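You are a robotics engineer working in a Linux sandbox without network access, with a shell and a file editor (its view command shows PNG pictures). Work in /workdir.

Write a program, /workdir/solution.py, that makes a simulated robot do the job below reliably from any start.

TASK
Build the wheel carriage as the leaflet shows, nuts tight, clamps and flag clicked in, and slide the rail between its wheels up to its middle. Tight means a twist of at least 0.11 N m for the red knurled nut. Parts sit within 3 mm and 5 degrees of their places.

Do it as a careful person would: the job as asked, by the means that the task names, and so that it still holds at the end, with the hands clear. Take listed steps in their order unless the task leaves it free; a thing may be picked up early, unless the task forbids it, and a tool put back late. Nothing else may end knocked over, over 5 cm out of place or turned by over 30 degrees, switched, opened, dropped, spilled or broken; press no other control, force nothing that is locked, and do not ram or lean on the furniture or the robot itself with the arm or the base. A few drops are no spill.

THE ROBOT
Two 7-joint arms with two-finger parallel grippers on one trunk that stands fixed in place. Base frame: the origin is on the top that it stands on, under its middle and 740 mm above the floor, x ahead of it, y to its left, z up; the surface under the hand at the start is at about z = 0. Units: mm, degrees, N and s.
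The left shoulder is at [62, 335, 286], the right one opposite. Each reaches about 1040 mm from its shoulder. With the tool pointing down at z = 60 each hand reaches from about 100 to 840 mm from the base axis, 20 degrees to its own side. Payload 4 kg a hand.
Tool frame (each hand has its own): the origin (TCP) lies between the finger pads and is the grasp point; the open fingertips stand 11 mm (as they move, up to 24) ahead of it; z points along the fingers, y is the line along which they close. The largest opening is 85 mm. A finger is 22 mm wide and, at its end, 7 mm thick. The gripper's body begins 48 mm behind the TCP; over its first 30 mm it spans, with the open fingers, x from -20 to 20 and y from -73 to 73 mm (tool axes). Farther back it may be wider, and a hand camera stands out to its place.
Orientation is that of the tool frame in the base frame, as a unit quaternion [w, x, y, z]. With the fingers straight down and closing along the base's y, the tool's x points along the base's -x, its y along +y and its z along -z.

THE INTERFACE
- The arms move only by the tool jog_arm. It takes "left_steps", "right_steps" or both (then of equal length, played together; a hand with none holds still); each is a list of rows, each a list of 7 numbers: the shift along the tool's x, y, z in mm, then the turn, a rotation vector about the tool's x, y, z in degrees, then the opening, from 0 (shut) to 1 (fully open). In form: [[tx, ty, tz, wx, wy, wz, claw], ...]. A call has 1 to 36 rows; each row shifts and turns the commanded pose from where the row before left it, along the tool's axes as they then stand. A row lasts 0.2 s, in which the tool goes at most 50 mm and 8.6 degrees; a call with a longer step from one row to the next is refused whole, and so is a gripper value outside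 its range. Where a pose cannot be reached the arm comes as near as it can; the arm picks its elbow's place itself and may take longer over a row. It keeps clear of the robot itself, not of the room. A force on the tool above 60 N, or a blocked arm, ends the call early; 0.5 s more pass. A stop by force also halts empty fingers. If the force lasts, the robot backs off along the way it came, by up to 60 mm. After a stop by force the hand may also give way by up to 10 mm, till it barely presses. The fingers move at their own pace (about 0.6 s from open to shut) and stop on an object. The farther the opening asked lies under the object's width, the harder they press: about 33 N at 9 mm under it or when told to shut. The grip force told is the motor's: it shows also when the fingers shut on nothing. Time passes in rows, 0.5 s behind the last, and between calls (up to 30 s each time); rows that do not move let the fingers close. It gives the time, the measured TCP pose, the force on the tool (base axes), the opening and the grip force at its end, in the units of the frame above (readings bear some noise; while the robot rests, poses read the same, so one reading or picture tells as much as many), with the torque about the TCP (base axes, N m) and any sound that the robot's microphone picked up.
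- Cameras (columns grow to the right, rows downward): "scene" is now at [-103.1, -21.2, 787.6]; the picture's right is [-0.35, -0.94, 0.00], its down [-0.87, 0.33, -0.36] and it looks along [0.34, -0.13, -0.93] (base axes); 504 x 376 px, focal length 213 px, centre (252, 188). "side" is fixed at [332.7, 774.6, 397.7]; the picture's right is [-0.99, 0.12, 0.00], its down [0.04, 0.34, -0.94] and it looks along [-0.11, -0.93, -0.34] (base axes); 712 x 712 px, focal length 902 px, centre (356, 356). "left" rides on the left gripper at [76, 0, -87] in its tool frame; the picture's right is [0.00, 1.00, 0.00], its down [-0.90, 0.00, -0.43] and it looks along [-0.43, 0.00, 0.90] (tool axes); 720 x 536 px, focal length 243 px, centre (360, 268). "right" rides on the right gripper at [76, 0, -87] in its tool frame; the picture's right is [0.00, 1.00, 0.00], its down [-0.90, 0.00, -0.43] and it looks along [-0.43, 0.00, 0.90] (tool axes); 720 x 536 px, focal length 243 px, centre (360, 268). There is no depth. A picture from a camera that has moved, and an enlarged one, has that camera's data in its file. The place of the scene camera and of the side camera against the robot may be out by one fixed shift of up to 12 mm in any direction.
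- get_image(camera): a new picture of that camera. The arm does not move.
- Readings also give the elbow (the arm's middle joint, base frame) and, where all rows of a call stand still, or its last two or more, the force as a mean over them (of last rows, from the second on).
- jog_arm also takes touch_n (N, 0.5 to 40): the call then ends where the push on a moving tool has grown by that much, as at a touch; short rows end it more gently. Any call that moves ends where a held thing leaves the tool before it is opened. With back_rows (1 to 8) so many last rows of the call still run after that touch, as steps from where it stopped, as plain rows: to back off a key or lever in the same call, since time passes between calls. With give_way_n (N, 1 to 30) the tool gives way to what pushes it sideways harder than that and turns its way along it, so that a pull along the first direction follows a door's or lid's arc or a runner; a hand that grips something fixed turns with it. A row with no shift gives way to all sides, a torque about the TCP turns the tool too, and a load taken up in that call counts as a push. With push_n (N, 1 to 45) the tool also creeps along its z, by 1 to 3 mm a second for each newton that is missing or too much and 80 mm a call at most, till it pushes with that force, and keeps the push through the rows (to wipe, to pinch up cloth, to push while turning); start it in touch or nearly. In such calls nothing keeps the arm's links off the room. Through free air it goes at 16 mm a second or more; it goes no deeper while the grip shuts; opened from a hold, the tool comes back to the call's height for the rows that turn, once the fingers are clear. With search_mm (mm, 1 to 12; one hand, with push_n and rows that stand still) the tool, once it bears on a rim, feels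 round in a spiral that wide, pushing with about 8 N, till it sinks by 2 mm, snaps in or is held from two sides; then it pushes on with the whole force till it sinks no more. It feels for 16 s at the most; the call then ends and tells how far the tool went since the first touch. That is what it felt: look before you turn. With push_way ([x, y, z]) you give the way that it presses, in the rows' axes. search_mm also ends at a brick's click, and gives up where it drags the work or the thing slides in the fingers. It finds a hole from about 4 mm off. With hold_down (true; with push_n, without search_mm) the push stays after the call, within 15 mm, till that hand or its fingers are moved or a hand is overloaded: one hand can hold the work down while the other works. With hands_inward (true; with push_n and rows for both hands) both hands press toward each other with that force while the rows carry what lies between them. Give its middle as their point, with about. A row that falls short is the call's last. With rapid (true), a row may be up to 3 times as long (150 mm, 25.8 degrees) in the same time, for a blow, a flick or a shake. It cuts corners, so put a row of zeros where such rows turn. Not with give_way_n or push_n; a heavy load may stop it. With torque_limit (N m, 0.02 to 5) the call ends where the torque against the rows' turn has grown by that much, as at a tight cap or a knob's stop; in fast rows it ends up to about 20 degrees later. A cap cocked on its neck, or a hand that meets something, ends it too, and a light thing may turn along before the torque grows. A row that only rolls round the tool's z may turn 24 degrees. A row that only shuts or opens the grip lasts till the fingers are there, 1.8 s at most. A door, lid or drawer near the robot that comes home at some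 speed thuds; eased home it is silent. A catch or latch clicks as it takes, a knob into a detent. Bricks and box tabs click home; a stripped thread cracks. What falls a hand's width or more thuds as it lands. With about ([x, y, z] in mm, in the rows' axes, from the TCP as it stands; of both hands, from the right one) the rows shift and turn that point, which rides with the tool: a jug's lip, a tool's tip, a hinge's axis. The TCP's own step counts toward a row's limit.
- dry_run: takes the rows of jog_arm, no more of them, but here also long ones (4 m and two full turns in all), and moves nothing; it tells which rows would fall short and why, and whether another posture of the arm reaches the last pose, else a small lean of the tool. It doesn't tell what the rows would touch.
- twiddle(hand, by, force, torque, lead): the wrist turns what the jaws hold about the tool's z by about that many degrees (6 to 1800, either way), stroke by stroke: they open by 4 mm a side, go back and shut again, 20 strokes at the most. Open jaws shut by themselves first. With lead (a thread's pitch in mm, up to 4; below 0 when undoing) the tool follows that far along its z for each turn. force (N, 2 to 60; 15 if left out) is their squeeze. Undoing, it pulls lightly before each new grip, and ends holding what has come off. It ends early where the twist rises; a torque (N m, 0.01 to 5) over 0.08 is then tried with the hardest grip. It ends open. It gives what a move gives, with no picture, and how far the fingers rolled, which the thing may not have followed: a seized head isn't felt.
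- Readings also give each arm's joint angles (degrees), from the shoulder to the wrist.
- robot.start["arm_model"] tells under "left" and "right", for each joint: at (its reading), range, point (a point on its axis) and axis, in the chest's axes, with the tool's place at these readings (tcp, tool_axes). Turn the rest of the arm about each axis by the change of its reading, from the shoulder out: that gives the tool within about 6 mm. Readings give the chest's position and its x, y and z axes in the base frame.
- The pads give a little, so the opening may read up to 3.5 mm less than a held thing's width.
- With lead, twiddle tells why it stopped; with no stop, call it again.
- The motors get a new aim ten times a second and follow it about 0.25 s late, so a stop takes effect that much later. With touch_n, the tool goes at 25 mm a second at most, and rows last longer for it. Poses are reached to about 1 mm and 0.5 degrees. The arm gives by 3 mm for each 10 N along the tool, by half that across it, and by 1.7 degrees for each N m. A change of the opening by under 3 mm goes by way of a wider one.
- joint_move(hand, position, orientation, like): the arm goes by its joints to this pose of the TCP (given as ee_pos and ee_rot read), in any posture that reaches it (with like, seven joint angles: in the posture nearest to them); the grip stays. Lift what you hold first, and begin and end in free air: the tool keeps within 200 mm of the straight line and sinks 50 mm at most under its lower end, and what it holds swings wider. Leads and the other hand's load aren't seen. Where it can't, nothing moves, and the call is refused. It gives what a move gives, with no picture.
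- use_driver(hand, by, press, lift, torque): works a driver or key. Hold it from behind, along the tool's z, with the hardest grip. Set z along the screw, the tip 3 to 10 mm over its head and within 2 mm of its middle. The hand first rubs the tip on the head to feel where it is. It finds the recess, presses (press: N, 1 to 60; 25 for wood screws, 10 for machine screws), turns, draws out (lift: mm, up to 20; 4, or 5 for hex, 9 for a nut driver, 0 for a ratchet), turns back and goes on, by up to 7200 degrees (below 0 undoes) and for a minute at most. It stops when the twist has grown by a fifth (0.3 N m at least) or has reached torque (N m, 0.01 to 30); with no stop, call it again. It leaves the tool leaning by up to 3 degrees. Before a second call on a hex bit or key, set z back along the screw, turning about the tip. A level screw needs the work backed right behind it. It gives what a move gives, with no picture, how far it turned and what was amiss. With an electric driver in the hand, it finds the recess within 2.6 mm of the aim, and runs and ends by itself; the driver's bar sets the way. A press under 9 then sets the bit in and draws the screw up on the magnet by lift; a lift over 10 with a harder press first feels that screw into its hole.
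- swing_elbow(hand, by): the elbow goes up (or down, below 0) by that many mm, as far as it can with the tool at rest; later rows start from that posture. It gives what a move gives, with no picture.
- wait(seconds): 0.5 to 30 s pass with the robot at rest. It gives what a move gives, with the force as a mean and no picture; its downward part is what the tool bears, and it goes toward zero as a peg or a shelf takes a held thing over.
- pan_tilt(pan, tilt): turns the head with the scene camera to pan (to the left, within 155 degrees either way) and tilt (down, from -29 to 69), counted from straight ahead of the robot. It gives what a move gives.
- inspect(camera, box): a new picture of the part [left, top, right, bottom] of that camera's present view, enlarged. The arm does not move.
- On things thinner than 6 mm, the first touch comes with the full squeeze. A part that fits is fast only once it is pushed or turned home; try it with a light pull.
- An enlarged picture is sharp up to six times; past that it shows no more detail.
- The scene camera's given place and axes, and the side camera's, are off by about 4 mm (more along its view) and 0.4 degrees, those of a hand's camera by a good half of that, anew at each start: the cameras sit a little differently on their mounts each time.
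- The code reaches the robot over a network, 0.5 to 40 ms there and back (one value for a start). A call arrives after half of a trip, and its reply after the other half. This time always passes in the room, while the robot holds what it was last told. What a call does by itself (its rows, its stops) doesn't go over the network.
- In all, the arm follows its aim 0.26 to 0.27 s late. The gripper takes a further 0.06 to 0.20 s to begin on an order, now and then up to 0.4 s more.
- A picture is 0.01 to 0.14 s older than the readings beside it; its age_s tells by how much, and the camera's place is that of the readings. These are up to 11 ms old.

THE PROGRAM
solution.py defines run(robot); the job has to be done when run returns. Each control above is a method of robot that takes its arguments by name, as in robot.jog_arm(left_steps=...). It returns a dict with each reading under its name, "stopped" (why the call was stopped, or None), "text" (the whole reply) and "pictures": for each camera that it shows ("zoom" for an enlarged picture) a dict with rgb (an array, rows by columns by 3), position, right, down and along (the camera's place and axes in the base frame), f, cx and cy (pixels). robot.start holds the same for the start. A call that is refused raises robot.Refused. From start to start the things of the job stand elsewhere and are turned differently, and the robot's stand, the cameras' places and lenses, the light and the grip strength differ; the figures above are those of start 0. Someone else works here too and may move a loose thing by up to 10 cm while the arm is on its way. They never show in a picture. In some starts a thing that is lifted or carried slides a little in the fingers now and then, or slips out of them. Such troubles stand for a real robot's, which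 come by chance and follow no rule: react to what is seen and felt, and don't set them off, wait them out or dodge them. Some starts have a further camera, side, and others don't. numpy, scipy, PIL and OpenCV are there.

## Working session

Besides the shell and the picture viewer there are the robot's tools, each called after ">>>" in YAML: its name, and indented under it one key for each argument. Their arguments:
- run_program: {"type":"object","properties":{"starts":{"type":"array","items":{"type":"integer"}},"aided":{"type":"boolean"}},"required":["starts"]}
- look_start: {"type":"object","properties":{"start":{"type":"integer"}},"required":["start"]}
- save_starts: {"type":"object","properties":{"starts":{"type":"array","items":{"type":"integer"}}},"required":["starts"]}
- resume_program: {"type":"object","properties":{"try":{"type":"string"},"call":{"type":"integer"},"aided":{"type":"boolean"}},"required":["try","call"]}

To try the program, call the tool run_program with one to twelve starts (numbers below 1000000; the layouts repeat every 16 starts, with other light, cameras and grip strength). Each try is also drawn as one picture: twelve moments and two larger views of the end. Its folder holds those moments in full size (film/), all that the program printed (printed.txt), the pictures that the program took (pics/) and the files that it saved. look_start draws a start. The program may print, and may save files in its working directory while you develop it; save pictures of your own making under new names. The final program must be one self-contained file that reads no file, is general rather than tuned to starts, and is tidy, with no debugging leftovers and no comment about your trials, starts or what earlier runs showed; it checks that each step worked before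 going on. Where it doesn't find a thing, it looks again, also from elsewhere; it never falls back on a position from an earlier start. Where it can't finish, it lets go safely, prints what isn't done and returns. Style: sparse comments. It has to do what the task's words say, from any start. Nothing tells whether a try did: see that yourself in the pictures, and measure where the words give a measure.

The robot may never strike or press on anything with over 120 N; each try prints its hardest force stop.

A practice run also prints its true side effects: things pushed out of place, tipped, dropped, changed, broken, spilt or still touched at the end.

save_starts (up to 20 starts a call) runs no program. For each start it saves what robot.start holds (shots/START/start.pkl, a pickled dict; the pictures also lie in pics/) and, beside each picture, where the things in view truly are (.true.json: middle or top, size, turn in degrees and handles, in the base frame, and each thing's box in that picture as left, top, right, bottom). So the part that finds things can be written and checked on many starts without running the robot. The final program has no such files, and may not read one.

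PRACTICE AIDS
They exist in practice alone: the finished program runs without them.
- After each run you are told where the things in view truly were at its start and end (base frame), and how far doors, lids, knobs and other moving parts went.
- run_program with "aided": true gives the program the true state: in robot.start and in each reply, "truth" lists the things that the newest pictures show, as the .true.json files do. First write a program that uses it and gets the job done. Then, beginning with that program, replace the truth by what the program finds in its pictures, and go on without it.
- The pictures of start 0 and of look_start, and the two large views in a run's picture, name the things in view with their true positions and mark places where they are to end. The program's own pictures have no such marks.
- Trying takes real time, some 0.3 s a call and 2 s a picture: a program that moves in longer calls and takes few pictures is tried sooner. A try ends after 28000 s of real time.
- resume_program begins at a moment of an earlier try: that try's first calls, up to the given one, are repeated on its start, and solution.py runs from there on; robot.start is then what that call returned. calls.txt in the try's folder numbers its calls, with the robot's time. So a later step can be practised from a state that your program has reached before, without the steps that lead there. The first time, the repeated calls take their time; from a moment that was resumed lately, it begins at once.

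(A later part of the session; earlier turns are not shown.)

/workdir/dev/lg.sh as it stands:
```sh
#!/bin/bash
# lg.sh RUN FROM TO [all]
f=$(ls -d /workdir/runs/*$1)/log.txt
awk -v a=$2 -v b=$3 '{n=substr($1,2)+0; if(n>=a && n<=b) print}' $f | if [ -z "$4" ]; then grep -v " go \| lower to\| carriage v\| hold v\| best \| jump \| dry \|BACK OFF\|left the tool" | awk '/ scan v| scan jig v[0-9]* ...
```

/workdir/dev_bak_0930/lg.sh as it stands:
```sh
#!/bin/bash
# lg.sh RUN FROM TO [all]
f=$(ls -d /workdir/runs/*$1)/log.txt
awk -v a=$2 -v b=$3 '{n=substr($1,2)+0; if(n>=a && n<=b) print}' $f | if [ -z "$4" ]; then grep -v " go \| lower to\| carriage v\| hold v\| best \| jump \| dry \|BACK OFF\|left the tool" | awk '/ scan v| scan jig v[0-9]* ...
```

>>> run_program:
  starts: [114,124,128,129,131,133,134,135,137,138,139,142]

```text
start 114: the program ran to its end; ended at 1434 s after 672 calls; force stops 0; side effects: none; picture: runs/039_start114/film.png
truly, at the start (base frame, mm): round spacer middle [151.0, -115.0, 5.0], turned -127.0 degrees; guide wheel middle [257.0, 136.0, 5.0], turned -111.0 degrees; round spacer middle [74.0, 36.0, 5.0], turned 93.0 degrees; round spacer middle [315.0, 117.0, 5.0], turned 57.0 degrees; guide wheel middle [334.0, 184.0, 5.0], turned -125.0 degrees; round spacer middle [294.0, -74.0, 5.0], turned 21.0 degrees; guide wheel middle [419.0, 243.0, 5.0], turned -83.0 degrees; round spacer middle [256.0, 232.0, 5.0], turned -72.0 degrees; hex spacer middle [450.0, 323.0, 5.0], turned 176.0 degrees; top plate middle [324.0, -176.0, 18.0], turned -102.0 degrees; slotted rail middle [400.0, 47.0, 10.0], turned -81.0 degrees; red knurled nut middle [58.0, -56.0, 6.0], turned -159.0 degrees; red knurled nut middle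 [201.0, -112.0, 6.0], turned -115.0 degrees; red knurled nut middle [104.0, -189.0, 6.0], turned -53.0 degrees; belt clamp middle [295.0, -237.0, 16.0], turned -102.0 degrees; belt clamp middle [288.0, -271.0, 16.0], turned -102.0 degrees
truly, at the end (base frame, mm): round spacer middle [224.0, 10.0, 41.0], turned -127.0 degrees; guide wheel middle [224.0, 10.0, 31.0], turned -111.0 degrees; round spacer middle [266.0, -12.0, 41.0], turned 71.0 degrees; round spacer middle [266.0, -12.0, 21.0], turned 36.0 degrees; guide wheel middle [267.0, -12.0, 31.0], turned -147.0 degrees; round spacer middle [266.0, 32.0, 21.0], turned 126.0 degrees; guide wheel middle [267.0, 32.0, 31.0], turned -87.0 degrees; round spacer middle [267.0, 32.0, 41.0], turned -75.0 degrees; hex spacer middle [224.0, 10.0, 21.0], turned 151.0 degrees; top plate middle [246.0, 10.0, 49.0], turned -90.0 degrees; slotted rail middle [246.0, 10.0, 30.0], turned 91.0 degrees; red knurled nut middle [266.0, -12.0, 59.0], turned -151.0 degrees; red knurled nut middle [225.0, 10.0, 59.0], turned -108.0 degrees; red knurled nut middle [266.0, 32.0, 59.0], turned -29.0 degrees; belt clamp middle [231.0, -18.0, 56.0], turned 89.0 degrees; belt clamp middle [232.0, 40.0, 56.0], turned -90.0 degrees
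672 calls 1434 s; real 3453 ['the round spacer is not between the fingers', '; the commanded pose is now the measured one', 'the belt clamp slipped out of the fingers']

start 124: the program ran to its end; ended at 564 s after 402 calls; force stops 0; side effects: none; picture: runs/039_start124/film.png
truly, at the start (base frame, mm): round spacer middle [444.0, -392.0, 5.0], turned 106.0 degrees; guide wheel middle [162.0, -175.0, 5.0], turned -6.0 degrees; round spacer middle [321.0, -147.0, 5.0], turned 161.0 degrees; round spacer middle [357.0, -167.0, 5.0], turned -99.0 degrees; guide wheel middle [129.0, -68.0, 5.0], turned -138.0 degrees; round spacer middle [336.0, -14.0, 5.0], turned -169.0 degrees; guide wheel middle [208.0, -87.0, 5.0], turned -71.0 degrees; round spacer middle [165.0, -104.0, 5.0], turned 23.0 degrees; hex spacer middle [90.0, -1.0, 5.0], turned -150.0 degrees; top plate middle [472.0, -252.0, 18.0], turned -36.0 degrees; slotted rail middle [284.0, -40.0, 10.0], turned -39.0 degrees; red knurled nut middle [256.0, -380.0, 6.0], turned -43.0 degrees; red knurled nut middle [333.0, -291.0, 6.0], turned -51.0 degrees; red knurled nut middle [285.0, -361.0, 6.0], turned -45.0 degrees; belt clamp middle [515.0, -303.0, 16.0], turned -36.0 degrees; belt clamp middle [581.0, -345.0, 10.0], turned 37.0 degrees
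truly, at the end (base frame, mm): round spacer middle [444.0, -392.0, 5.0], turned 106.0 degrees; guide wheel middle [258.0, -224.0, 31.0], turned -7.0 degrees; round spacer middle [303.0, -209.0, 21.0], turned 161.0 degrees; round spacer middle [272.0, -178.0, 21.0], turned -23.0 degrees; guide wheel middle [272.0, -178.0, 31.0], turned -153.0 degrees; round spacer middle [297.0, -29.0, 6.0], turned -20.0 degrees; guide wheel middle [303.0, -210.0, 31.0], turned -72.0 degrees; round spacer middle [258.0, -223.0, 41.0], turned 22.0 degrees; hex spacer middle [258.0, -223.0, 21.0], turned -165.0 degrees; top plate middle [472.0, -252.0, 18.0], turned -36.0 degrees; slotted rail middle [284.0, -40.0, 10.0], turned -39.0 degrees; red knurled nut middle [256.0, -380.0, 6.0], turned -43.0 degrees; red knurled nut middle [333.0, -291.0, 6.0], turned -51.0 degrees; red knurled nut middle [285.0, -361.0, 6.0], turned -45.0 degrees; belt clamp middle [515.0, -303.0, 16.0], turned -36.0 degrees; belt clamp middle [581.0, -345.0, 10.0], turned 37.0 degrees
Stopped: the round spacer cannot be reached. Not done: put a round spacer on the first bolt of the pair; put a round spacer on the second bolt of the pair; put the top plate on; screw a nut tight on the lone bolt; screw a nut tight on the first bolt of the pair; screw a nut tight on the second bolt of the pair; click the sensor flag in; click a belt clamp in; click a belt clamp in; slide the rail in up to its middle.
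402 calls 564 s; real 649 ['; the commanded pose is now the measured one', 'the round spacer slipped out of the fingers', 'the round spacer cannot be reached', 'the round spacer cannot be reached', 'the round spacer cannot be reached', 'the round spacer cannot be reached', 'the round spacer cannot be reached', 'the round spacer cannot be reached']

start 128: the program ran to its end; ended at 1305 s after 587 calls; force stops 0; side effects: none; picture: runs/039_start128/film.png
truly, at the start (base frame, mm): round spacer middle [105.0, -145.0, 5.0], turned -13.0 degrees; guide wheel middle [204.0, 130.0, 5.0], turned 12.0 degrees; round spacer middle [368.0, -171.0, 5.0], turned -142.0 degrees; round spacer middle [150.0, 101.0, 5.0], turned -128.0 degrees; guide wheel middle [302.0, 150.0, 5.0], turned -77.0 degrees; round spacer middle [221.0, -101.0, 5.0], turned 37.0 degrees; guide wheel middle [197.0, 193.0, 5.0], turned -104.0 degrees; round spacer middle [298.0, 272.0, 5.0], turned -90.0 degrees; hex spacer middle [136.0, 154.0, 5.0], turned -16.0 degrees; top plate middle [267.0, -190.0, 18.0], turned -87.0 degrees; slotted rail middle [391.0, 28.0, 10.0], turned -95.0 degrees; red knurled nut middle [153.0, -44.0, 6.0], turned -106.0 degrees; red knurled nut middle [133.0, -90.0, 6.0], turned 38.0 degrees; red knurled nut middle [160.0, -203.0, 6.0], turned -102.0 degrees; belt clamp middle [254.0, -256.0, 16.0], turned -87.0 degrees; belt clamp middle [256.0, -291.0, 16.0], turned -87.0 degrees
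truly, at the end (base frame, mm): round spacer middle [224.0, 10.0, 41.0], turned 35.0 degrees; guide wheel middle [224.0, 10.0, 31.0], turned 63.0 degrees; round spacer middle [267.0, -12.0, 41.0], turned -144.0 degrees; round spacer middle [267.0, 32.0, 21.0], turned -127.0 degrees; guide wheel middle [267.0, -12.0, 31.0], turned -77.0 degrees; round spacer middle [266.0, -12.0, 21.0], turned -142.0 degrees; guide wheel middle [267.0, 32.0, 31.0], turned -104.0 degrees; round spacer middle [267.0, 32.0, 41.0], turned -91.0 degrees; hex spacer middle [224.0, 10.0, 21.0], turned -15.0 degrees; top plate middle [246.0, 10.0, 49.0], turned -90.0 degrees; slotted rail middle [246.0, 9.0, 30.0], turned 90.0 degrees; red knurled nut middle [225.0, 10.0, 59.0], turned -106.0 degrees; red knurled nut middle [266.0, -12.0, 59.0], turned 43.0 degrees; red knurled nut middle [266.0, 32.0, 59.0], turned -74.0 degrees; belt clamp middle [232.0, -19.0, 56.0], turned -91.0 degrees; belt clamp middle [232.0, 39.0, 56.0], turned -90.0 degrees
587 calls 1305 s; real 3060 ['e red knurled nut is not between the fingers']

start 129: the program ran to its end; ended at 1367 s after 619 calls; force stops 0; side effects: none; picture: runs/039_start129/film.png
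truly, at the start (base frame, mm): round spacer middle [394.0, 139.0, 5.0], turned -9.0 degrees; guide wheel middle [269.0, 217.0, 5.0], turned -66.0 degrees; round spacer middle [236.0, 154.0, 5.0], turned -169.0 degrees; round spacer middle [342.0, 236.0, 5.0], turned 103.0 degrees; guide wheel middle [449.0, 207.0, 5.0], turned -67.0 degrees; round spacer middle [159.0, 256.0, 5.0], turned 151.0 degrees; guide wheel middle [202.0, 322.0, 5.0], turned -57.0 degrees; round spacer middle [117.0, 138.0, 5.0], turned 29.0 degrees; hex spacer middle [394.0, 33.0, 5.0], turned -174.0 degrees; top plate middle [422.0, -93.0, 18.0], turned -124.0 degrees; slotted rail middle [462.0, 75.0, 10.0], turned -89.0 degrees; red knurled nut middle [253.0, -51.0, 6.0], turned -58.0 degrees; red knurled nut middle [192.0, -3.0, 6.0], turned -105.0 degrees; red knurled nut middle [247.0, -98.0, 6.0], turned -124.0 degrees; belt clamp middle [372.0, -138.0, 16.0], turned -124.0 degrees; belt clamp middle [337.0, -163.0, 15.0], turned 50.0 degrees
truly, at the end (base frame, mm): round spacer middle [317.0, 83.0, 21.0], turned 60.0 degrees; guide wheel middle [274.0, 60.0, 31.0], turned -32.0 degrees; round spacer middle [317.0, 38.0, 21.0], turned 119.0 degrees; round spacer middle [274.0, 60.0, 41.0], turned 140.0 degrees; guide wheel middle [317.0, 38.0, 31.0], turned -106.0 degrees; round spacer middle [317.0, 82.0, 41.0], turned 78.0 degrees; guide wheel middle [317.0, 82.0, 31.0], turned -119.0 degrees; round spacer middle [316.0, 38.0, 41.0], turned -31.0 degrees; hex spacer middle [274.0, 60.0, 21.0], turned 52.0 degrees; top plate middle [296.0, 61.0, 49.0], turned -90.0 degrees; slotted rail middle [296.0, 60.0, 30.0], turned 91.0 degrees; red knurled nut middle [275.0, 60.0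, 59.0], turned -55.0 degrees; red knurled nut middle [316.0, 38.0, 59.0], turned -105.0 degrees; red knurled nut middle [316.0, 82.0, 59.0], turned -122.0 degrees; belt clamp middle [282.0, 32.0, 56.0], turned -90.0 degrees; belt clamp middle [282.0, 90.0, 56.0], turned 90.0 degrees
619 calls 1367 s; real 3254 []

start 131: the program ran to its end; ended at 1345 s after 587 calls; force stops 0; side effects: none; picture: runs/039_start131/film.png
truly, at the start (base frame, mm): round spacer middle [245.0, -48.0, 5.0], turned -144.0 degrees; guide wheel middle [267.0, -95.0, 5.0], turned 79.0 degrees; round spacer middle [247.0, -321.0, 5.0], turned -107.0 degrees; round spacer middle [270.0, -166.0, 5.0], turned -71.0 degrees; guide wheel middle [171.0, -202.0, 5.0], turned -27.0 degrees; round spacer middle [315.0, -403.0, 5.0], turned -143.0 degrees; guide wheel middle [129.0, -88.0, 5.0], turned -78.0 degrees; round spacer middle [371.0, -30.0, 5.0], turned 7.0 degrees; hex spacer middle [282.0, 64.0, 5.0], turned -64.0 degrees; top plate middle [453.0, -293.0, 18.0], turned -57.0 degrees; slotted rail middle [418.0, -134.0, 10.0], turned -49.0 degrees; red knurled nut middle [413.0, -371.0, 6.0], turned -53.0 degrees; red knurled nut middle [347.0, -422.0, 6.0], turned -78.0 degrees; red knurled nut middle [312.0, -473.0, 6.0], turned -22.0 degrees; belt clamp middle [475.0, -356.0, 16.0], turned -57.0 degrees; belt clamp middle [494.0, -386.0, 16.0], turned -57.0 degrees
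truly, at the end (base frame, mm): round spacer middle [338.0, -244.0, 41.0], turned -151.0 degrees; guide wheel middle [338.0, -244.0, 31.0], turned 74.0 degrees; round spacer middle [307.0, -213.0, 21.0], turned -139.0 degrees; round spacer middle [338.0, -244.0, 21.0], turned -43.0 degrees; guide wheel middle [293.0, -259.0, 31.0], turned 76.0 degrees; round spacer middle [293.0, -259.0, 41.0], turned -43.0 degrees; guide wheel middle [307.0, -213.0, 31.0], turned -94.0 degrees; round spacer middle [307.0, -213.0, 41.0], turned -7.0 degrees; hex spacer middle [293.0, -258.0, 21.0], turned -42.0 degrees; top plate middle [307.0, -243.0, 49.0], turned -45.0 degrees; slotted rail middle [308.0, -243.0, 30.0], turned 136.0 degrees; red knurled nut middle [293.0, -258.0, 59.0], turned -46.0 degrees; red knurled nut middle [338.0, -244.0, 59.0], turned -73.0 degrees; red knurled nut middle [307.0, -213.0, 59.0], turned -15.0 degrees; belt clamp middle [318.0, -274.0, 56.0], turned -46.0 degrees; belt clamp middle [277.0, -233.0, 56.0], turned -44.0 degrees
587 calls 1345 s; real 3270 []

start 133: the program ran to its end; ended at 1225 s after 531 calls; force stops 0; side effects: none; picture: runs/039_start133/film.png
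truly, at the start (base frame, mm): round spacer middle [249.0, -119.0, 5.0], turned 30.0 degrees; guide wheel middle [191.0, 176.0, 5.0], turned -64.0 degrees; round spacer middle [233.0, -158.0, 5.0], turned 78.0 degrees; round spacer middle [115.0, -74.0, 5.0], turned 162.0 degrees; guide wheel middle [256.0, 113.0, 5.0], turned -74.0 degrees; round spacer middle [88.0, 63.0, 5.0], turned -20.0 degrees; guide wheel middle [293.0, 179.0, 5.0], turned -37.0 degrees; round spacer middle [312.0, 90.0, 5.0], turned 87.0 degrees; hex spacer middle [125.0, 24.0, 5.0], turned -48.0 degrees; top plate middle [337.0, -177.0, 18.0], turned -99.0 degrees; slotted rail middle [359.0, 62.0, 10.0], turned -81.0 degrees; red knurled nut middle [68.0, -33.0, 6.0], turned -106.0 degrees; red knurled nut middle [103.0, -129.0, 6.0], turned -90.0 degrees; red knurled nut middle [172.0, -89.0, 6.0], turned -80.0 degrees; belt clamp middle [311.0, -239.0, 16.0], turned -99.0 degrees; belt clamp middle [306.0, -274.0, 16.0], turned -99.0 degrees
truly, at the end (base frame, mm): round spacer middle [267.0, 32.0, 21.0], turned -17.0 degrees; guide wheel middle [267.0, -12.0, 31.0], turned -76.0 degrees; round spacer middle [267.0, 32.0, 41.0], turned 8.0 degrees; round spacer middle [224.0, 10.0, 41.0], turned 164.0 degrees; guide wheel middle [224.0, 10.0, 31.0], turned -74.0 degrees; round spacer middle [267.0, -12.0, 41.0], turned -30.0 degrees; guide wheel middle [267.0, 32.0, 31.0], turned -107.0 degrees; round spacer middle [266.0, -12.0, 21.0], turned -5.0 degrees; hex spacer middle [224.0, 10.0, 21.0], turned -30.0 degrees; top plate middle [246.0, 9.0, 49.0], turned -90.0 degrees; slotted rail middle [246.0, 10.0, 30.0], turned 91.0 degrees; red knurled nut middle [266.0, -12.0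, 59.0], turned -101.0 degrees; red knurled nut middle [266.0, 32.0, 59.0], turned -90.0 degrees; red knurled nut middle [225.0, 10.0, 59.0], turned -73.0 degrees; belt clamp middle [232.0, -20.0, 56.0], turned -90.0 degrees; belt clamp middle [231.0, 38.0, 56.0], turned -90.0 degrees
531 calls 1226 s; real 3219 []

start 134: the program ran to its end; ended at 1238 s after 560 calls; force stops 0; side effects: none; picture: runs/039_start134/film.png
truly, at the start (base frame, mm): round spacer middle [265.0, -49.0, 5.0], turned 110.0 degrees; guide wheel middle [319.0, -151.0, 5.0], turned -171.0 degrees; round spacer middle [519.0, -218.0, 5.0], turned 11.0 degrees; round spacer middle [107.0, -94.0, 5.0], turned -51.0 degrees; guide wheel middle [254.0, -137.0, 5.0], turned 147.0 degrees; round spacer middle [90.0, -172.0, 5.0], turned -26.0 degrees; guide wheel middle [231.0, -91.0, 5.0], turned -45.0 degrees; round spacer middle [432.0, -254.0, 5.0], turned 153.0 degrees; hex spacer middle [252.0, -234.0, 5.0], turned -166.0 degrees; top plate middle [496.0, -410.0, 18.0], turned -29.0 degrees; slotted rail middle [415.0, -145.0, 10.0], turned -50.0 degrees; red knurled nut middle [228.0, -445.0, 6.0], turned 39.0 degrees; red knurled nut middle [374.0, -393.0, 6.0], turned -75.0 degrees; red knurled nut middle [312.0, -438.0, 6.0], turned -83.0 degrees; belt clamp middle [545.0, -456.0, 16.0], turned -29.0 degrees; belt clamp middle [576.0, -473.0, 16.0], turned -29.0 degrees
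truly, at the end (base frame, mm): round spacer middle [328.0, -294.0, 41.0], turned 115.0 degrees; guide wheel middle [374.0, -279.0, 31.0], turned 172.0 degrees; round spacer middle [343.0, -248.0, 21.0], turned 82.0 degrees; round spacer middle [343.0, -248.0, 41.0], turned -57.0 degrees; guide wheel middle [328.0, -294.0, 31.0], turned 153.0 degrees; round spacer middle [374.0, -279.0, 41.0], turned -27.0 degrees; guide wheel middle [343.0, -248.0, 31.0], turned -53.0 degrees; round spacer middle [373.0, -280.0, 21.0], turned 152.0 degrees; hex spacer middle [328.0, -294.0, 21.0], turned -164.0 degrees; top plate middle [343.0, -279.0, 49.0], turned -45.0 degrees; slotted rail middle [344.0, -280.0, 30.0], turned 135.0 degrees; red knurled nut middle [342.0, -248.0, 59.0], turned 45.0 degrees; red knurled nut middle [328.0, -294.0, 59.0], turned -71.0 degrees; red knurled nut middle [373.0, -280.0, 59.0], turned -81.0 degrees; belt clamp middle [354.0, -309.0, 56.0], turned -45.0 degrees; belt clamp middle [313.0, -269.0, 56.0], turned -45.0 degrees
560 calls 1238 s; real 2743 ['the guide wheel is not between the fingers']

start 135: the program ran to its end; ended at 1192 s after 526 calls; force stops 0; side effects: none; picture: runs/039_start135/film.png
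truly, at the start (base frame, mm): round spacer middle [457.0, -346.0, 5.0], turned 21.0 degrees; guide wheel middle [251.0, -242.0, 5.0], turned -44.0 degrees; round spacer middle [274.0, -332.0, 5.0], turned 163.0 degrees; round spacer middle [422.0, -160.0, 5.0], turned 37.0 degrees; guide wheel middle [281.0, -87.0, 5.0], turned -74.0 degrees; round spacer middle [319.0, -151.0, 5.0], turned -112.0 degrees; guide wheel middle [204.0, -62.0, 5.0], turned -32.0 degrees; round spacer middle [361.0, -10.0, 5.0], turned -157.0 degrees; hex spacer middle [298.0, -307.0, 5.0], turned -59.0 degrees; top plate middle [535.0, -286.0, 18.0], turned -61.0 degrees; slotted rail middle [489.0, -106.0, 10.0], turned -41.0 degrees; red knurled nut middle [383.0, -411.0, 6.0], turned -67.0 degrees; red knurled nut middle [352.0, -371.0, 6.0], turned -13.0 degrees; red knurled nut middle [462.0, -510.0, 6.0], turned -49.0 degrees; belt clamp middle [553.0, -351.0, 16.0], turned -61.0 degrees; belt clamp middle [569.0, -381.0, 16.0], turned -61.0 degrees
truly, at the end (base frame, mm): round spacer middle [364.0, -259.0, 41.0], turned 13.0 degrees; guide wheel middle [364.0, -259.0, 31.0], turned -50.0 degrees; round spacer middle [410.0, -244.0, 41.0], turned 164.0 degrees; round spacer middle [409.0, -244.0, 21.0], turned -23.0 degrees; guide wheel middle [410.0, -244.0, 31.0], turned -72.0 degrees; round spacer middle [379.0, -213.0, 21.0], turned -113.0 degrees; guide wheel middle [379.0, -213.0, 31.0], turned -54.0 degrees; round spacer middle [379.0, -214.0, 41.0], turned -155.0 degrees; hex spacer middle [364.0, -259.0, 21.0], turned -46.0 degrees; top plate middle [379.0, -244.0, 49.0], turned -46.0 degrees; slotted rail middle [379.0, -244.0, 30.0], turned -45.0 degrees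; red knurled nut middle [409.0, -245.0, 59.0], turned -30.0 degrees; red knurled nut middle [364.0, -259.0, 59.0], turned -14.0 degrees; red knurled nut middle [378.0, -214.0, 59.0], turned -49.0 degrees; belt clamp middle [389.0, -275.0, 56.0], turned -46.0 degrees; belt clamp middle [349.0, -233.0, 56.0], turned -46.0 degrees
526 calls 1192 s; real 3076 ['the guide wheel is not between the fingers']

start 137: the program ran to its end; ended at 1278 s after 556 calls; force stops 0; side effects: none; picture: runs/039_start137/film.png
truly, at the start (base frame, mm): round spacer middle [184.0, -514.0, 5.0], turned 58.0 degrees; guide wheel middle [221.0, -158.0, 5.0], turned -20.0 degrees; round spacer middle [288.0, -493.0, 5.0], turned -112.0 degrees; round spacer middle [320.0, -200.0, 5.0], turned 80.0 degrees; guide wheel middle [160.0, -132.0, 5.0], turned -33.0 degrees; round spacer middle [328.0, -414.0, 5.0], turned -153.0 degrees; guide wheel middle [186.0, -36.0, 5.0], turned -17.0 degrees; round spacer middle [213.0, -334.0, 5.0], turned 110.0 degrees; hex spacer middle [267.0, 17.0, 5.0], turned 129.0 degrees; top plate middle [472.0, -306.0, 18.0], turned -70.0 degrees; slotted rail middle [352.0, -142.0, 10.0], turned -46.0 degrees; red knurled nut middle [362.0, -382.0, 6.0], turned -155.0 degrees; red knurled nut middle [188.0, -458.0, 6.0], turned -37.0 degrees; red knurled nut middle [407.0, -477.0, 6.0], turned -12.0 degrees; belt clamp middle [480.0, -373.0, 16.0], turned -70.0 degrees; belt clamp middle [492.0, -406.0, 16.0], turned -70.0 degrees
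truly, at the end (base frame, mm): round spacer middle [272.0, -248.0, 41.0], turned 26.0 degrees; guide wheel middle [257.0, -294.0, 31.0], turned -14.0 degrees; round spacer middle [303.0, -279.0, 41.0], turned -136.0 degrees; round spacer middle [272.0, -248.0, 21.0], turned 62.0 degrees; guide wheel middle [303.0, -279.0, 31.0], turned -58.0 degrees; round spacer middle [257.0, -294.0, 41.0], turned -149.0 degrees; guide wheel middle [272.0, -248.0, 31.0], turned -52.0 degrees; round spacer middle [303.0, -280.0, 21.0], turned 65.0 degrees; hex spacer middle [257.0, -294.0, 21.0], turned 134.0 degrees; top plate middle [272.0, -279.0, 49.0], turned -46.0 degrees; slotted rail middle [273.0, -279.0, 30.0], turned -45.0 degrees; red knurled nut middle [258.0, -294.0, 59.0], turned -139.0 degrees; red knurled nut middle [303.0, -280.0, 59.0], turned -35.0 degrees; red knurled nut middle [272.0, -249.0, 59.0], turned -9.0 degrees; belt clamp middle [282.0, -309.0, 56.0], turned -46.0 degrees; belt clamp middle [242.0, -268.0, 56.0], turned 135.0 degrees
556 calls 1278 s; real 2912 []

start 138: the program ran to its end; ended at 1269 s after 575 calls; force stops 0; side effects: none; picture: runs/039_start138/film.png
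truly, at the start (base frame, mm): round spacer middle [198.0, -154.0, 5.0], turned -8.0 degrees; guide wheel middle [183.0, -85.0, 5.0], turned -80.0 degrees; round spacer middle [353.0, -103.0, 5.0], turned 144.0 degrees; round spacer middle [168.0, -283.0, 5.0], turned -165.0 degrees; guide wheel middle [261.0, -57.0, 5.0], turned -63.0 degrees; round spacer middle [420.0, -156.0, 5.0], turned -56.0 degrees; guide wheel middle [176.0, -17.0, 5.0], turned -82.0 degrees; round spacer middle [271.0, 92.0, 5.0], turned 28.0 degrees; hex spacer middle [220.0, 23.0, 5.0], turned 144.0 degrees; top plate middle [500.0, -222.0, 18.0], turned -52.0 degrees; slotted rail middle [408.0, -55.0, 10.0], turned -39.0 degrees; red knurled nut middle [379.0, -275.0, 6.0], turned -71.0 degrees; red knurled nut middle [443.0, -318.0, 6.0], turned -24.0 degrees; red knurled nut middle [475.0, -382.0, 6.0], turned -10.0 degrees; belt clamp middle [527.0, -283.0, 16.0], turned -52.0 degrees; belt clamp middle [549.0, -310.0, 16.0], turned -52.0 degrees
truly, at the end (base frame, mm): round spacer middle [308.0, -143.0, 21.0], turned -140.0 degrees; guide wheel middle [339.0, -174.0, 31.0], turned -61.0 degrees; round spacer middle [339.0, -174.0, 21.0], turned 79.0 degrees; round spacer middle [339.0, -174.0, 41.0], turned -151.0 degrees; guide wheel middle [293.0, -188.0, 31.0], turned 20.0 degrees; round spacer middle [293.0, -188.0, 41.0], turned 51.0 degrees; guide wheel middle [308.0, -143.0, 31.0], turned -44.0 degrees; round spacer middle [308.0, -143.0, 41.0], turned 62.0 degrees; hex spacer middle [293.0, -188.0, 21.0], turned 127.0 degrees; top plate middle [309.0, -173.0, 49.0], turned -45.0 degrees; slotted rail middle [308.0, -172.0, 30.0], turned -46.0 degrees; red knurled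 nut middle [293.0, -188.0, 59.0], turned -65.0 degrees; red knurled nut middle [339.0, -174.0, 59.0], turned -17.0 degrees; red knurled nut middle [307.0, -143.0, 59.0], turned -3.0 degrees; belt clamp middle [319.0, -204.0, 56.0], turned -45.0 degrees; belt clamp middle [278.0, -163.0, 56.0], turned -44.0 degrees
575 calls 1270 s; real 2983 []

start 139: the program ran to its end; ended at 1615 s after 783 calls; force stops 0; side effects: none; picture: runs/039_start139/film.png
truly, at the start (base frame, mm): round spacer middle [254.0, -108.0, 5.0], turned -107.0 degrees; guide wheel middle [268.0, 113.0, 5.0], turned 113.0 degrees; round spacer middle [277.0, 163.0, 5.0], turned -10.0 degrees; round spacer middle [276.0, 308.0, 5.0], turned -95.0 degrees; guide wheel middle [353.0, 181.0, 5.0], turned -117.0 degrees; round spacer middle [205.0, 116.0, 5.0], turned 49.0 degrees; guide wheel middle [322.0, 234.0, 5.0], turned -90.0 degrees; round spacer middle [436.0, 188.0, 5.0], turned -179.0 degrees; hex spacer middle [105.0, 35.0, 5.0], turned -6.0 degrees; top plate middle [356.0, -164.0, 18.0], turned -96.0 degrees; slotted rail middle [427.0, 43.0, 10.0], turned -87.0 degrees; red knurled nut middle [127.0, -78.0, 6.0], turned -93.0 degrees; red knurled nut middle [197.0, -95.0, 6.0], turned 15.0 degrees; red knurled nut middle [149.0, -221.0, 6.0], turned 20.0 degrees; belt clamp middle [334.0, -227.0, 16.0], turned -96.0 degrees; belt clamp middle [287.0, -253.0, 7.0], turned 77.0 degrees
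truly, at the end (base frame, mm): round spacer middle [266.0, 31.0, 21.0], turned -169.0 degrees; guide wheel middle [224.0, 10.0, 31.0], turned 131.0 degrees; round spacer middle [224.0, 10.0, 41.0], turned 9.0 degrees; round spacer middle [267.0, 32.0, 41.0], turned -98.0 degrees; guide wheel middle [267.0, -13.0, 31.0], turned -118.0 degrees; round spacer middle [266.0, -13.0, 21.0], turned -12.0 degrees; guide wheel middle [267.0, 32.0, 31.0], turned -93.0 degrees; round spacer middle [267.0, -12.0, 41.0], turned 180.0 degrees; hex spacer middle [224.0, 10.0, 21.0], turned -9.0 degrees; top plate middle [245.0, 10.0, 49.0], turned -90.0 degrees; slotted rail middle [246.0, 10.0, 30.0], turned -89.0 degrees; red knurled nut middle [225.0, 10.0, 59.0], turned -86.0 degrees; red knurled nut middle [266.0, 32.0, 59.0], turned 44.0 degrees; red knurled nut middle [266.0, -12.0, 59.0], turned 25.0 degrees; belt clamp middle [231.0, -19.0, 56.0], turned -90.0 degrees; belt clamp middle [231.0, 39.0, 56.0], turned -90.0 degrees
783 calls 1615 s; real 3427 ['; the commanded pose is now the measured one', 'e red knurled nut slipped out of the fingers', '; the commanded pose is now the measured one', 'e red knurled nut slipped out of the fingers', 'gers met something above the red knurled nut', 'gers met something above the red knurled nut']

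start 142: the program ran to its end; ended at 1262 s after 814 calls; force stops 0; side effects: none; picture: runs/039_start142/film.png
truly, at the start (base frame, mm): round spacer middle [281.0, -52.0, 5.0], turned -170.0 degrees; guide wheel middle [254.0, 66.0, 5.0], turned -87.0 degrees; round spacer middle [204.0, 67.0, 5.0], turned 26.0 degrees; round spacer middle [272.0, -125.0, 5.0], turned 19.0 degrees; guide wheel middle [223.0, 141.0, 5.0], turned 25.0 degrees; round spacer middle [110.0, -105.0, 5.0], turned 77.0 degrees; guide wheel middle [284.0, 167.0, 5.0], turned -56.0 degrees; round spacer middle [148.0, 92.0, 5.0], turned 178.0 degrees; hex spacer middle [63.0, -78.0, 5.0], turned -85.0 degrees; top plate middle [286.0, -208.0, 18.0], turned -119.0 degrees; slotted rail middle [360.0, 30.0, 10.0], turned -90.0 degrees; red knurled nut middle [160.0, -141.0, 6.0], turned -81.0 degrees; red knurled nut middle [147.0, -195.0, 6.0], turned -54.0 degrees; red knurled nut middle [94.0, -142.0, 6.0], turned -98.0 degrees; belt clamp middle [241.0, -257.0, 16.0], turned -119.0 degrees; belt clamp middle [207.0, -284.0, 15.0], turned -31.0 degrees
truly, at the end (base frame, mm): round spacer middle [281.0, -52.0, 5.0], turned -170.0 degrees; guide wheel middle [254.0, 66.0, 5.0], turned -87.0 degrees; round spacer middle [204.0, 67.0, 5.0], turned 26.0 degrees; round spacer middle [272.0, -125.0, 5.0], turned 19.0 degrees; guide wheel middle [223.0, 141.0, 5.0], turned 25.0 degrees; round spacer middle [110.0, -105.0, 5.0], turned 77.0 degrees; guide wheel middle [284.0, 167.0, 5.0], turned -56.0 degrees; round spacer middle [148.0, 92.0, 5.0], turned 178.0 degrees; hex spacer middle [41.0, -28.0, 5.0], turned -73.0 degrees; top plate middle [286.0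, -208.0, 18.0], turned -119.0 degrees; slotted rail middle [360.0, 30.0, 10.0], turned -90.0 degrees; red knurled nut middle [160.0, -141.0, 6.0], turned -81.0 degrees; red knurled nut middle [147.0, -195.0, 6.0], turned -54.0 degrees; red knurled nut middle [94.0, -142.0, 6.0], turned -98.0 degrees; belt clamp middle [241.0, -257.0, 16.0], turned -119.0 degrees; belt clamp middle [207.0, -284.0, 15.0], turned -31.0 degrees
Stopped: no hex spacer is to be found. Not done: put a hex spacer on the lone bolt; put a round spacer on the first bolt of the pair; put a round spacer on the second bolt of the pair; put a guide wheel on the lone bolt; put a guide wheel on the first bolt of the pair; put a guide wheel on the second bolt of the pair; put a round spacer on the lone bolt; put a round spacer on the first bolt of the pair; put a round spacer on the second bolt of the pair; put the top plate on; screw a nut tight on the lone bolt; screw a nut tight on the first bolt of the pair; screw a nut tight on the second bolt of the pair; click the sensor flag in; click a belt clamp in; click a belt clamp in; slide the rail in up to its middle.
814 calls 1262 s; real 1373 ['the hex spacer is not between the fingers', 'no hex spacer is to be found', 'no hex spacer is to be found', 'no hex spacer is to be found', 'no hex spacer is to be found', 'no hex spacer is to be found']
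```

```bash
cd /workdir; W=200 dev/lg.sh 039_start142 0 260 | head -70; echo; W=200 dev/lg.sh 039_start124 180 330 | head -50
```

```text
[0 0s] ===== prepare real 0
[28 64s] calibrate left True [193.7 -40.2] [-0.9 -1.2  4.2  0.1 -0.  -0. ] bias [-1.2 -0.1 -0.1]
[50 104s] calibrate right True [195.1 -39.8] [ 0.6 -0.4 -3.6  0.1 -0.   0.2] bias [0.1 0.4 0.2]
[55 109s] scan v011 [0, 0, 2, 0, 0, 1, 3, 0]
[59 113s] scan v013 [1, 0, 3, 0, 0, 1, 5, 0]
[78 137s] examine v022 True plate [ 286.3 -207.4   18. ] tilt 0 yaw -119 sc 2.80
[78 137s] ===== thread hex spacer 0 real 142
[81 140s] examine v023 True spacer [ 63.  -78.1   5. ] tilt 0 yaw 35 sc 2.70
[94 168s] TROUBLE the hex spacer is not between the fingers
[101 180s] examine v025 False spacer [ 63.  -78.1   5. ] tilt 0 yaw 35 sc 2.70
[105 183s] scan v027 [1, 1, 3, 3, 2, 0, 5, 1]
[112 188s] scan v030 [1, 1, 3, 3, 2, 0, 5, 1]
[239 383s] TROUBLE no hex spacer is to be found
[248 391s] scan v077 [1, 1, 3, 3, 2, 0, 5, 1]
[252 394s] scan v079 [1, 1, 3, 3, 2, 0, 5, 1]

[180 247s] ===== thread guide wheel 2 real 291
[183 250s] examine v038 True wheel [128.5 -68.6   5. ] tilt 0 yaw 0 sc 2.59
[190 259s] picked v039 guide wheel w 24.0 24.0 hold [ 0.3 -0.  20.2] r [ 0.  0. -0.]
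[202 274s] ===== thread round spacer 0 real 326
[205 276s] examine v041 True spacer [ 164.5 -104.7    5. ] tilt 0 yaw 0 sc 2.39
[212 284s] picked v042 round spacer w 12.0 12.0 hold [-0.4  0.  21.1] r [-0.  -0.1 -0. ]
[224 299s] ===== thread round spacer 1 real 354
[227 302s] examine v044 True spacer [335.8 -15.1   5. ] tilt 0 yaw 0 sc 2.49
[234 310s] picked v045 round spacer w 11.8 11.8 hold [ 0.3  0.  21.1] r [-0.  -0.2  0. ]
[236 312s] TROUBLE the round spacer slipped out of the fingers
[245 320s] scan v048 [1, 1, 0, 3, 2, 0, 1, 1]
[251 327s] scan v050 [1, 1, 0, 3, 2, 0, 2, 1]
[257 334s] examine v052 True spacer [296.9 -30.3   6.8] tilt 90 yaw 83 sc 2.03
[257 334s] TROUBLE the round spacer cannot be reached
[266 352s] examine v054 True spacer [295.2 -30.3  10.5] tilt 90 yaw 65 sc 1.92
[266 352s] TROUBLE the round spacer cannot be reached
[273 364s] examine v055 False spacer [295.2 -30.3  10.5] tilt 90 yaw 65 sc 1.92
[277 366s] scan v057 [1, 1, 0, 3, 2, 0, 1, 1]
[289 386s] scan v060 [1, 1, 0, 3, 2, 0, 1, 1]
[303 407s] examine v064 True spacer [295.1 -30.4  10.3] tilt 90 yaw 43 sc 1.92
[303 407s] TROUBLE the round spacer cannot be reached
[308 416s] examine v065 False spacer [295.1 -30.4  10.3] tilt 90 yaw 43 sc 1.92
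[312 418s] scan v067 [1, 1, 0, 3, 2, 0, 1, 1]
[320 434s] scan v070 [1, 1, 0, 3, 2, 0, 1, 1]
```

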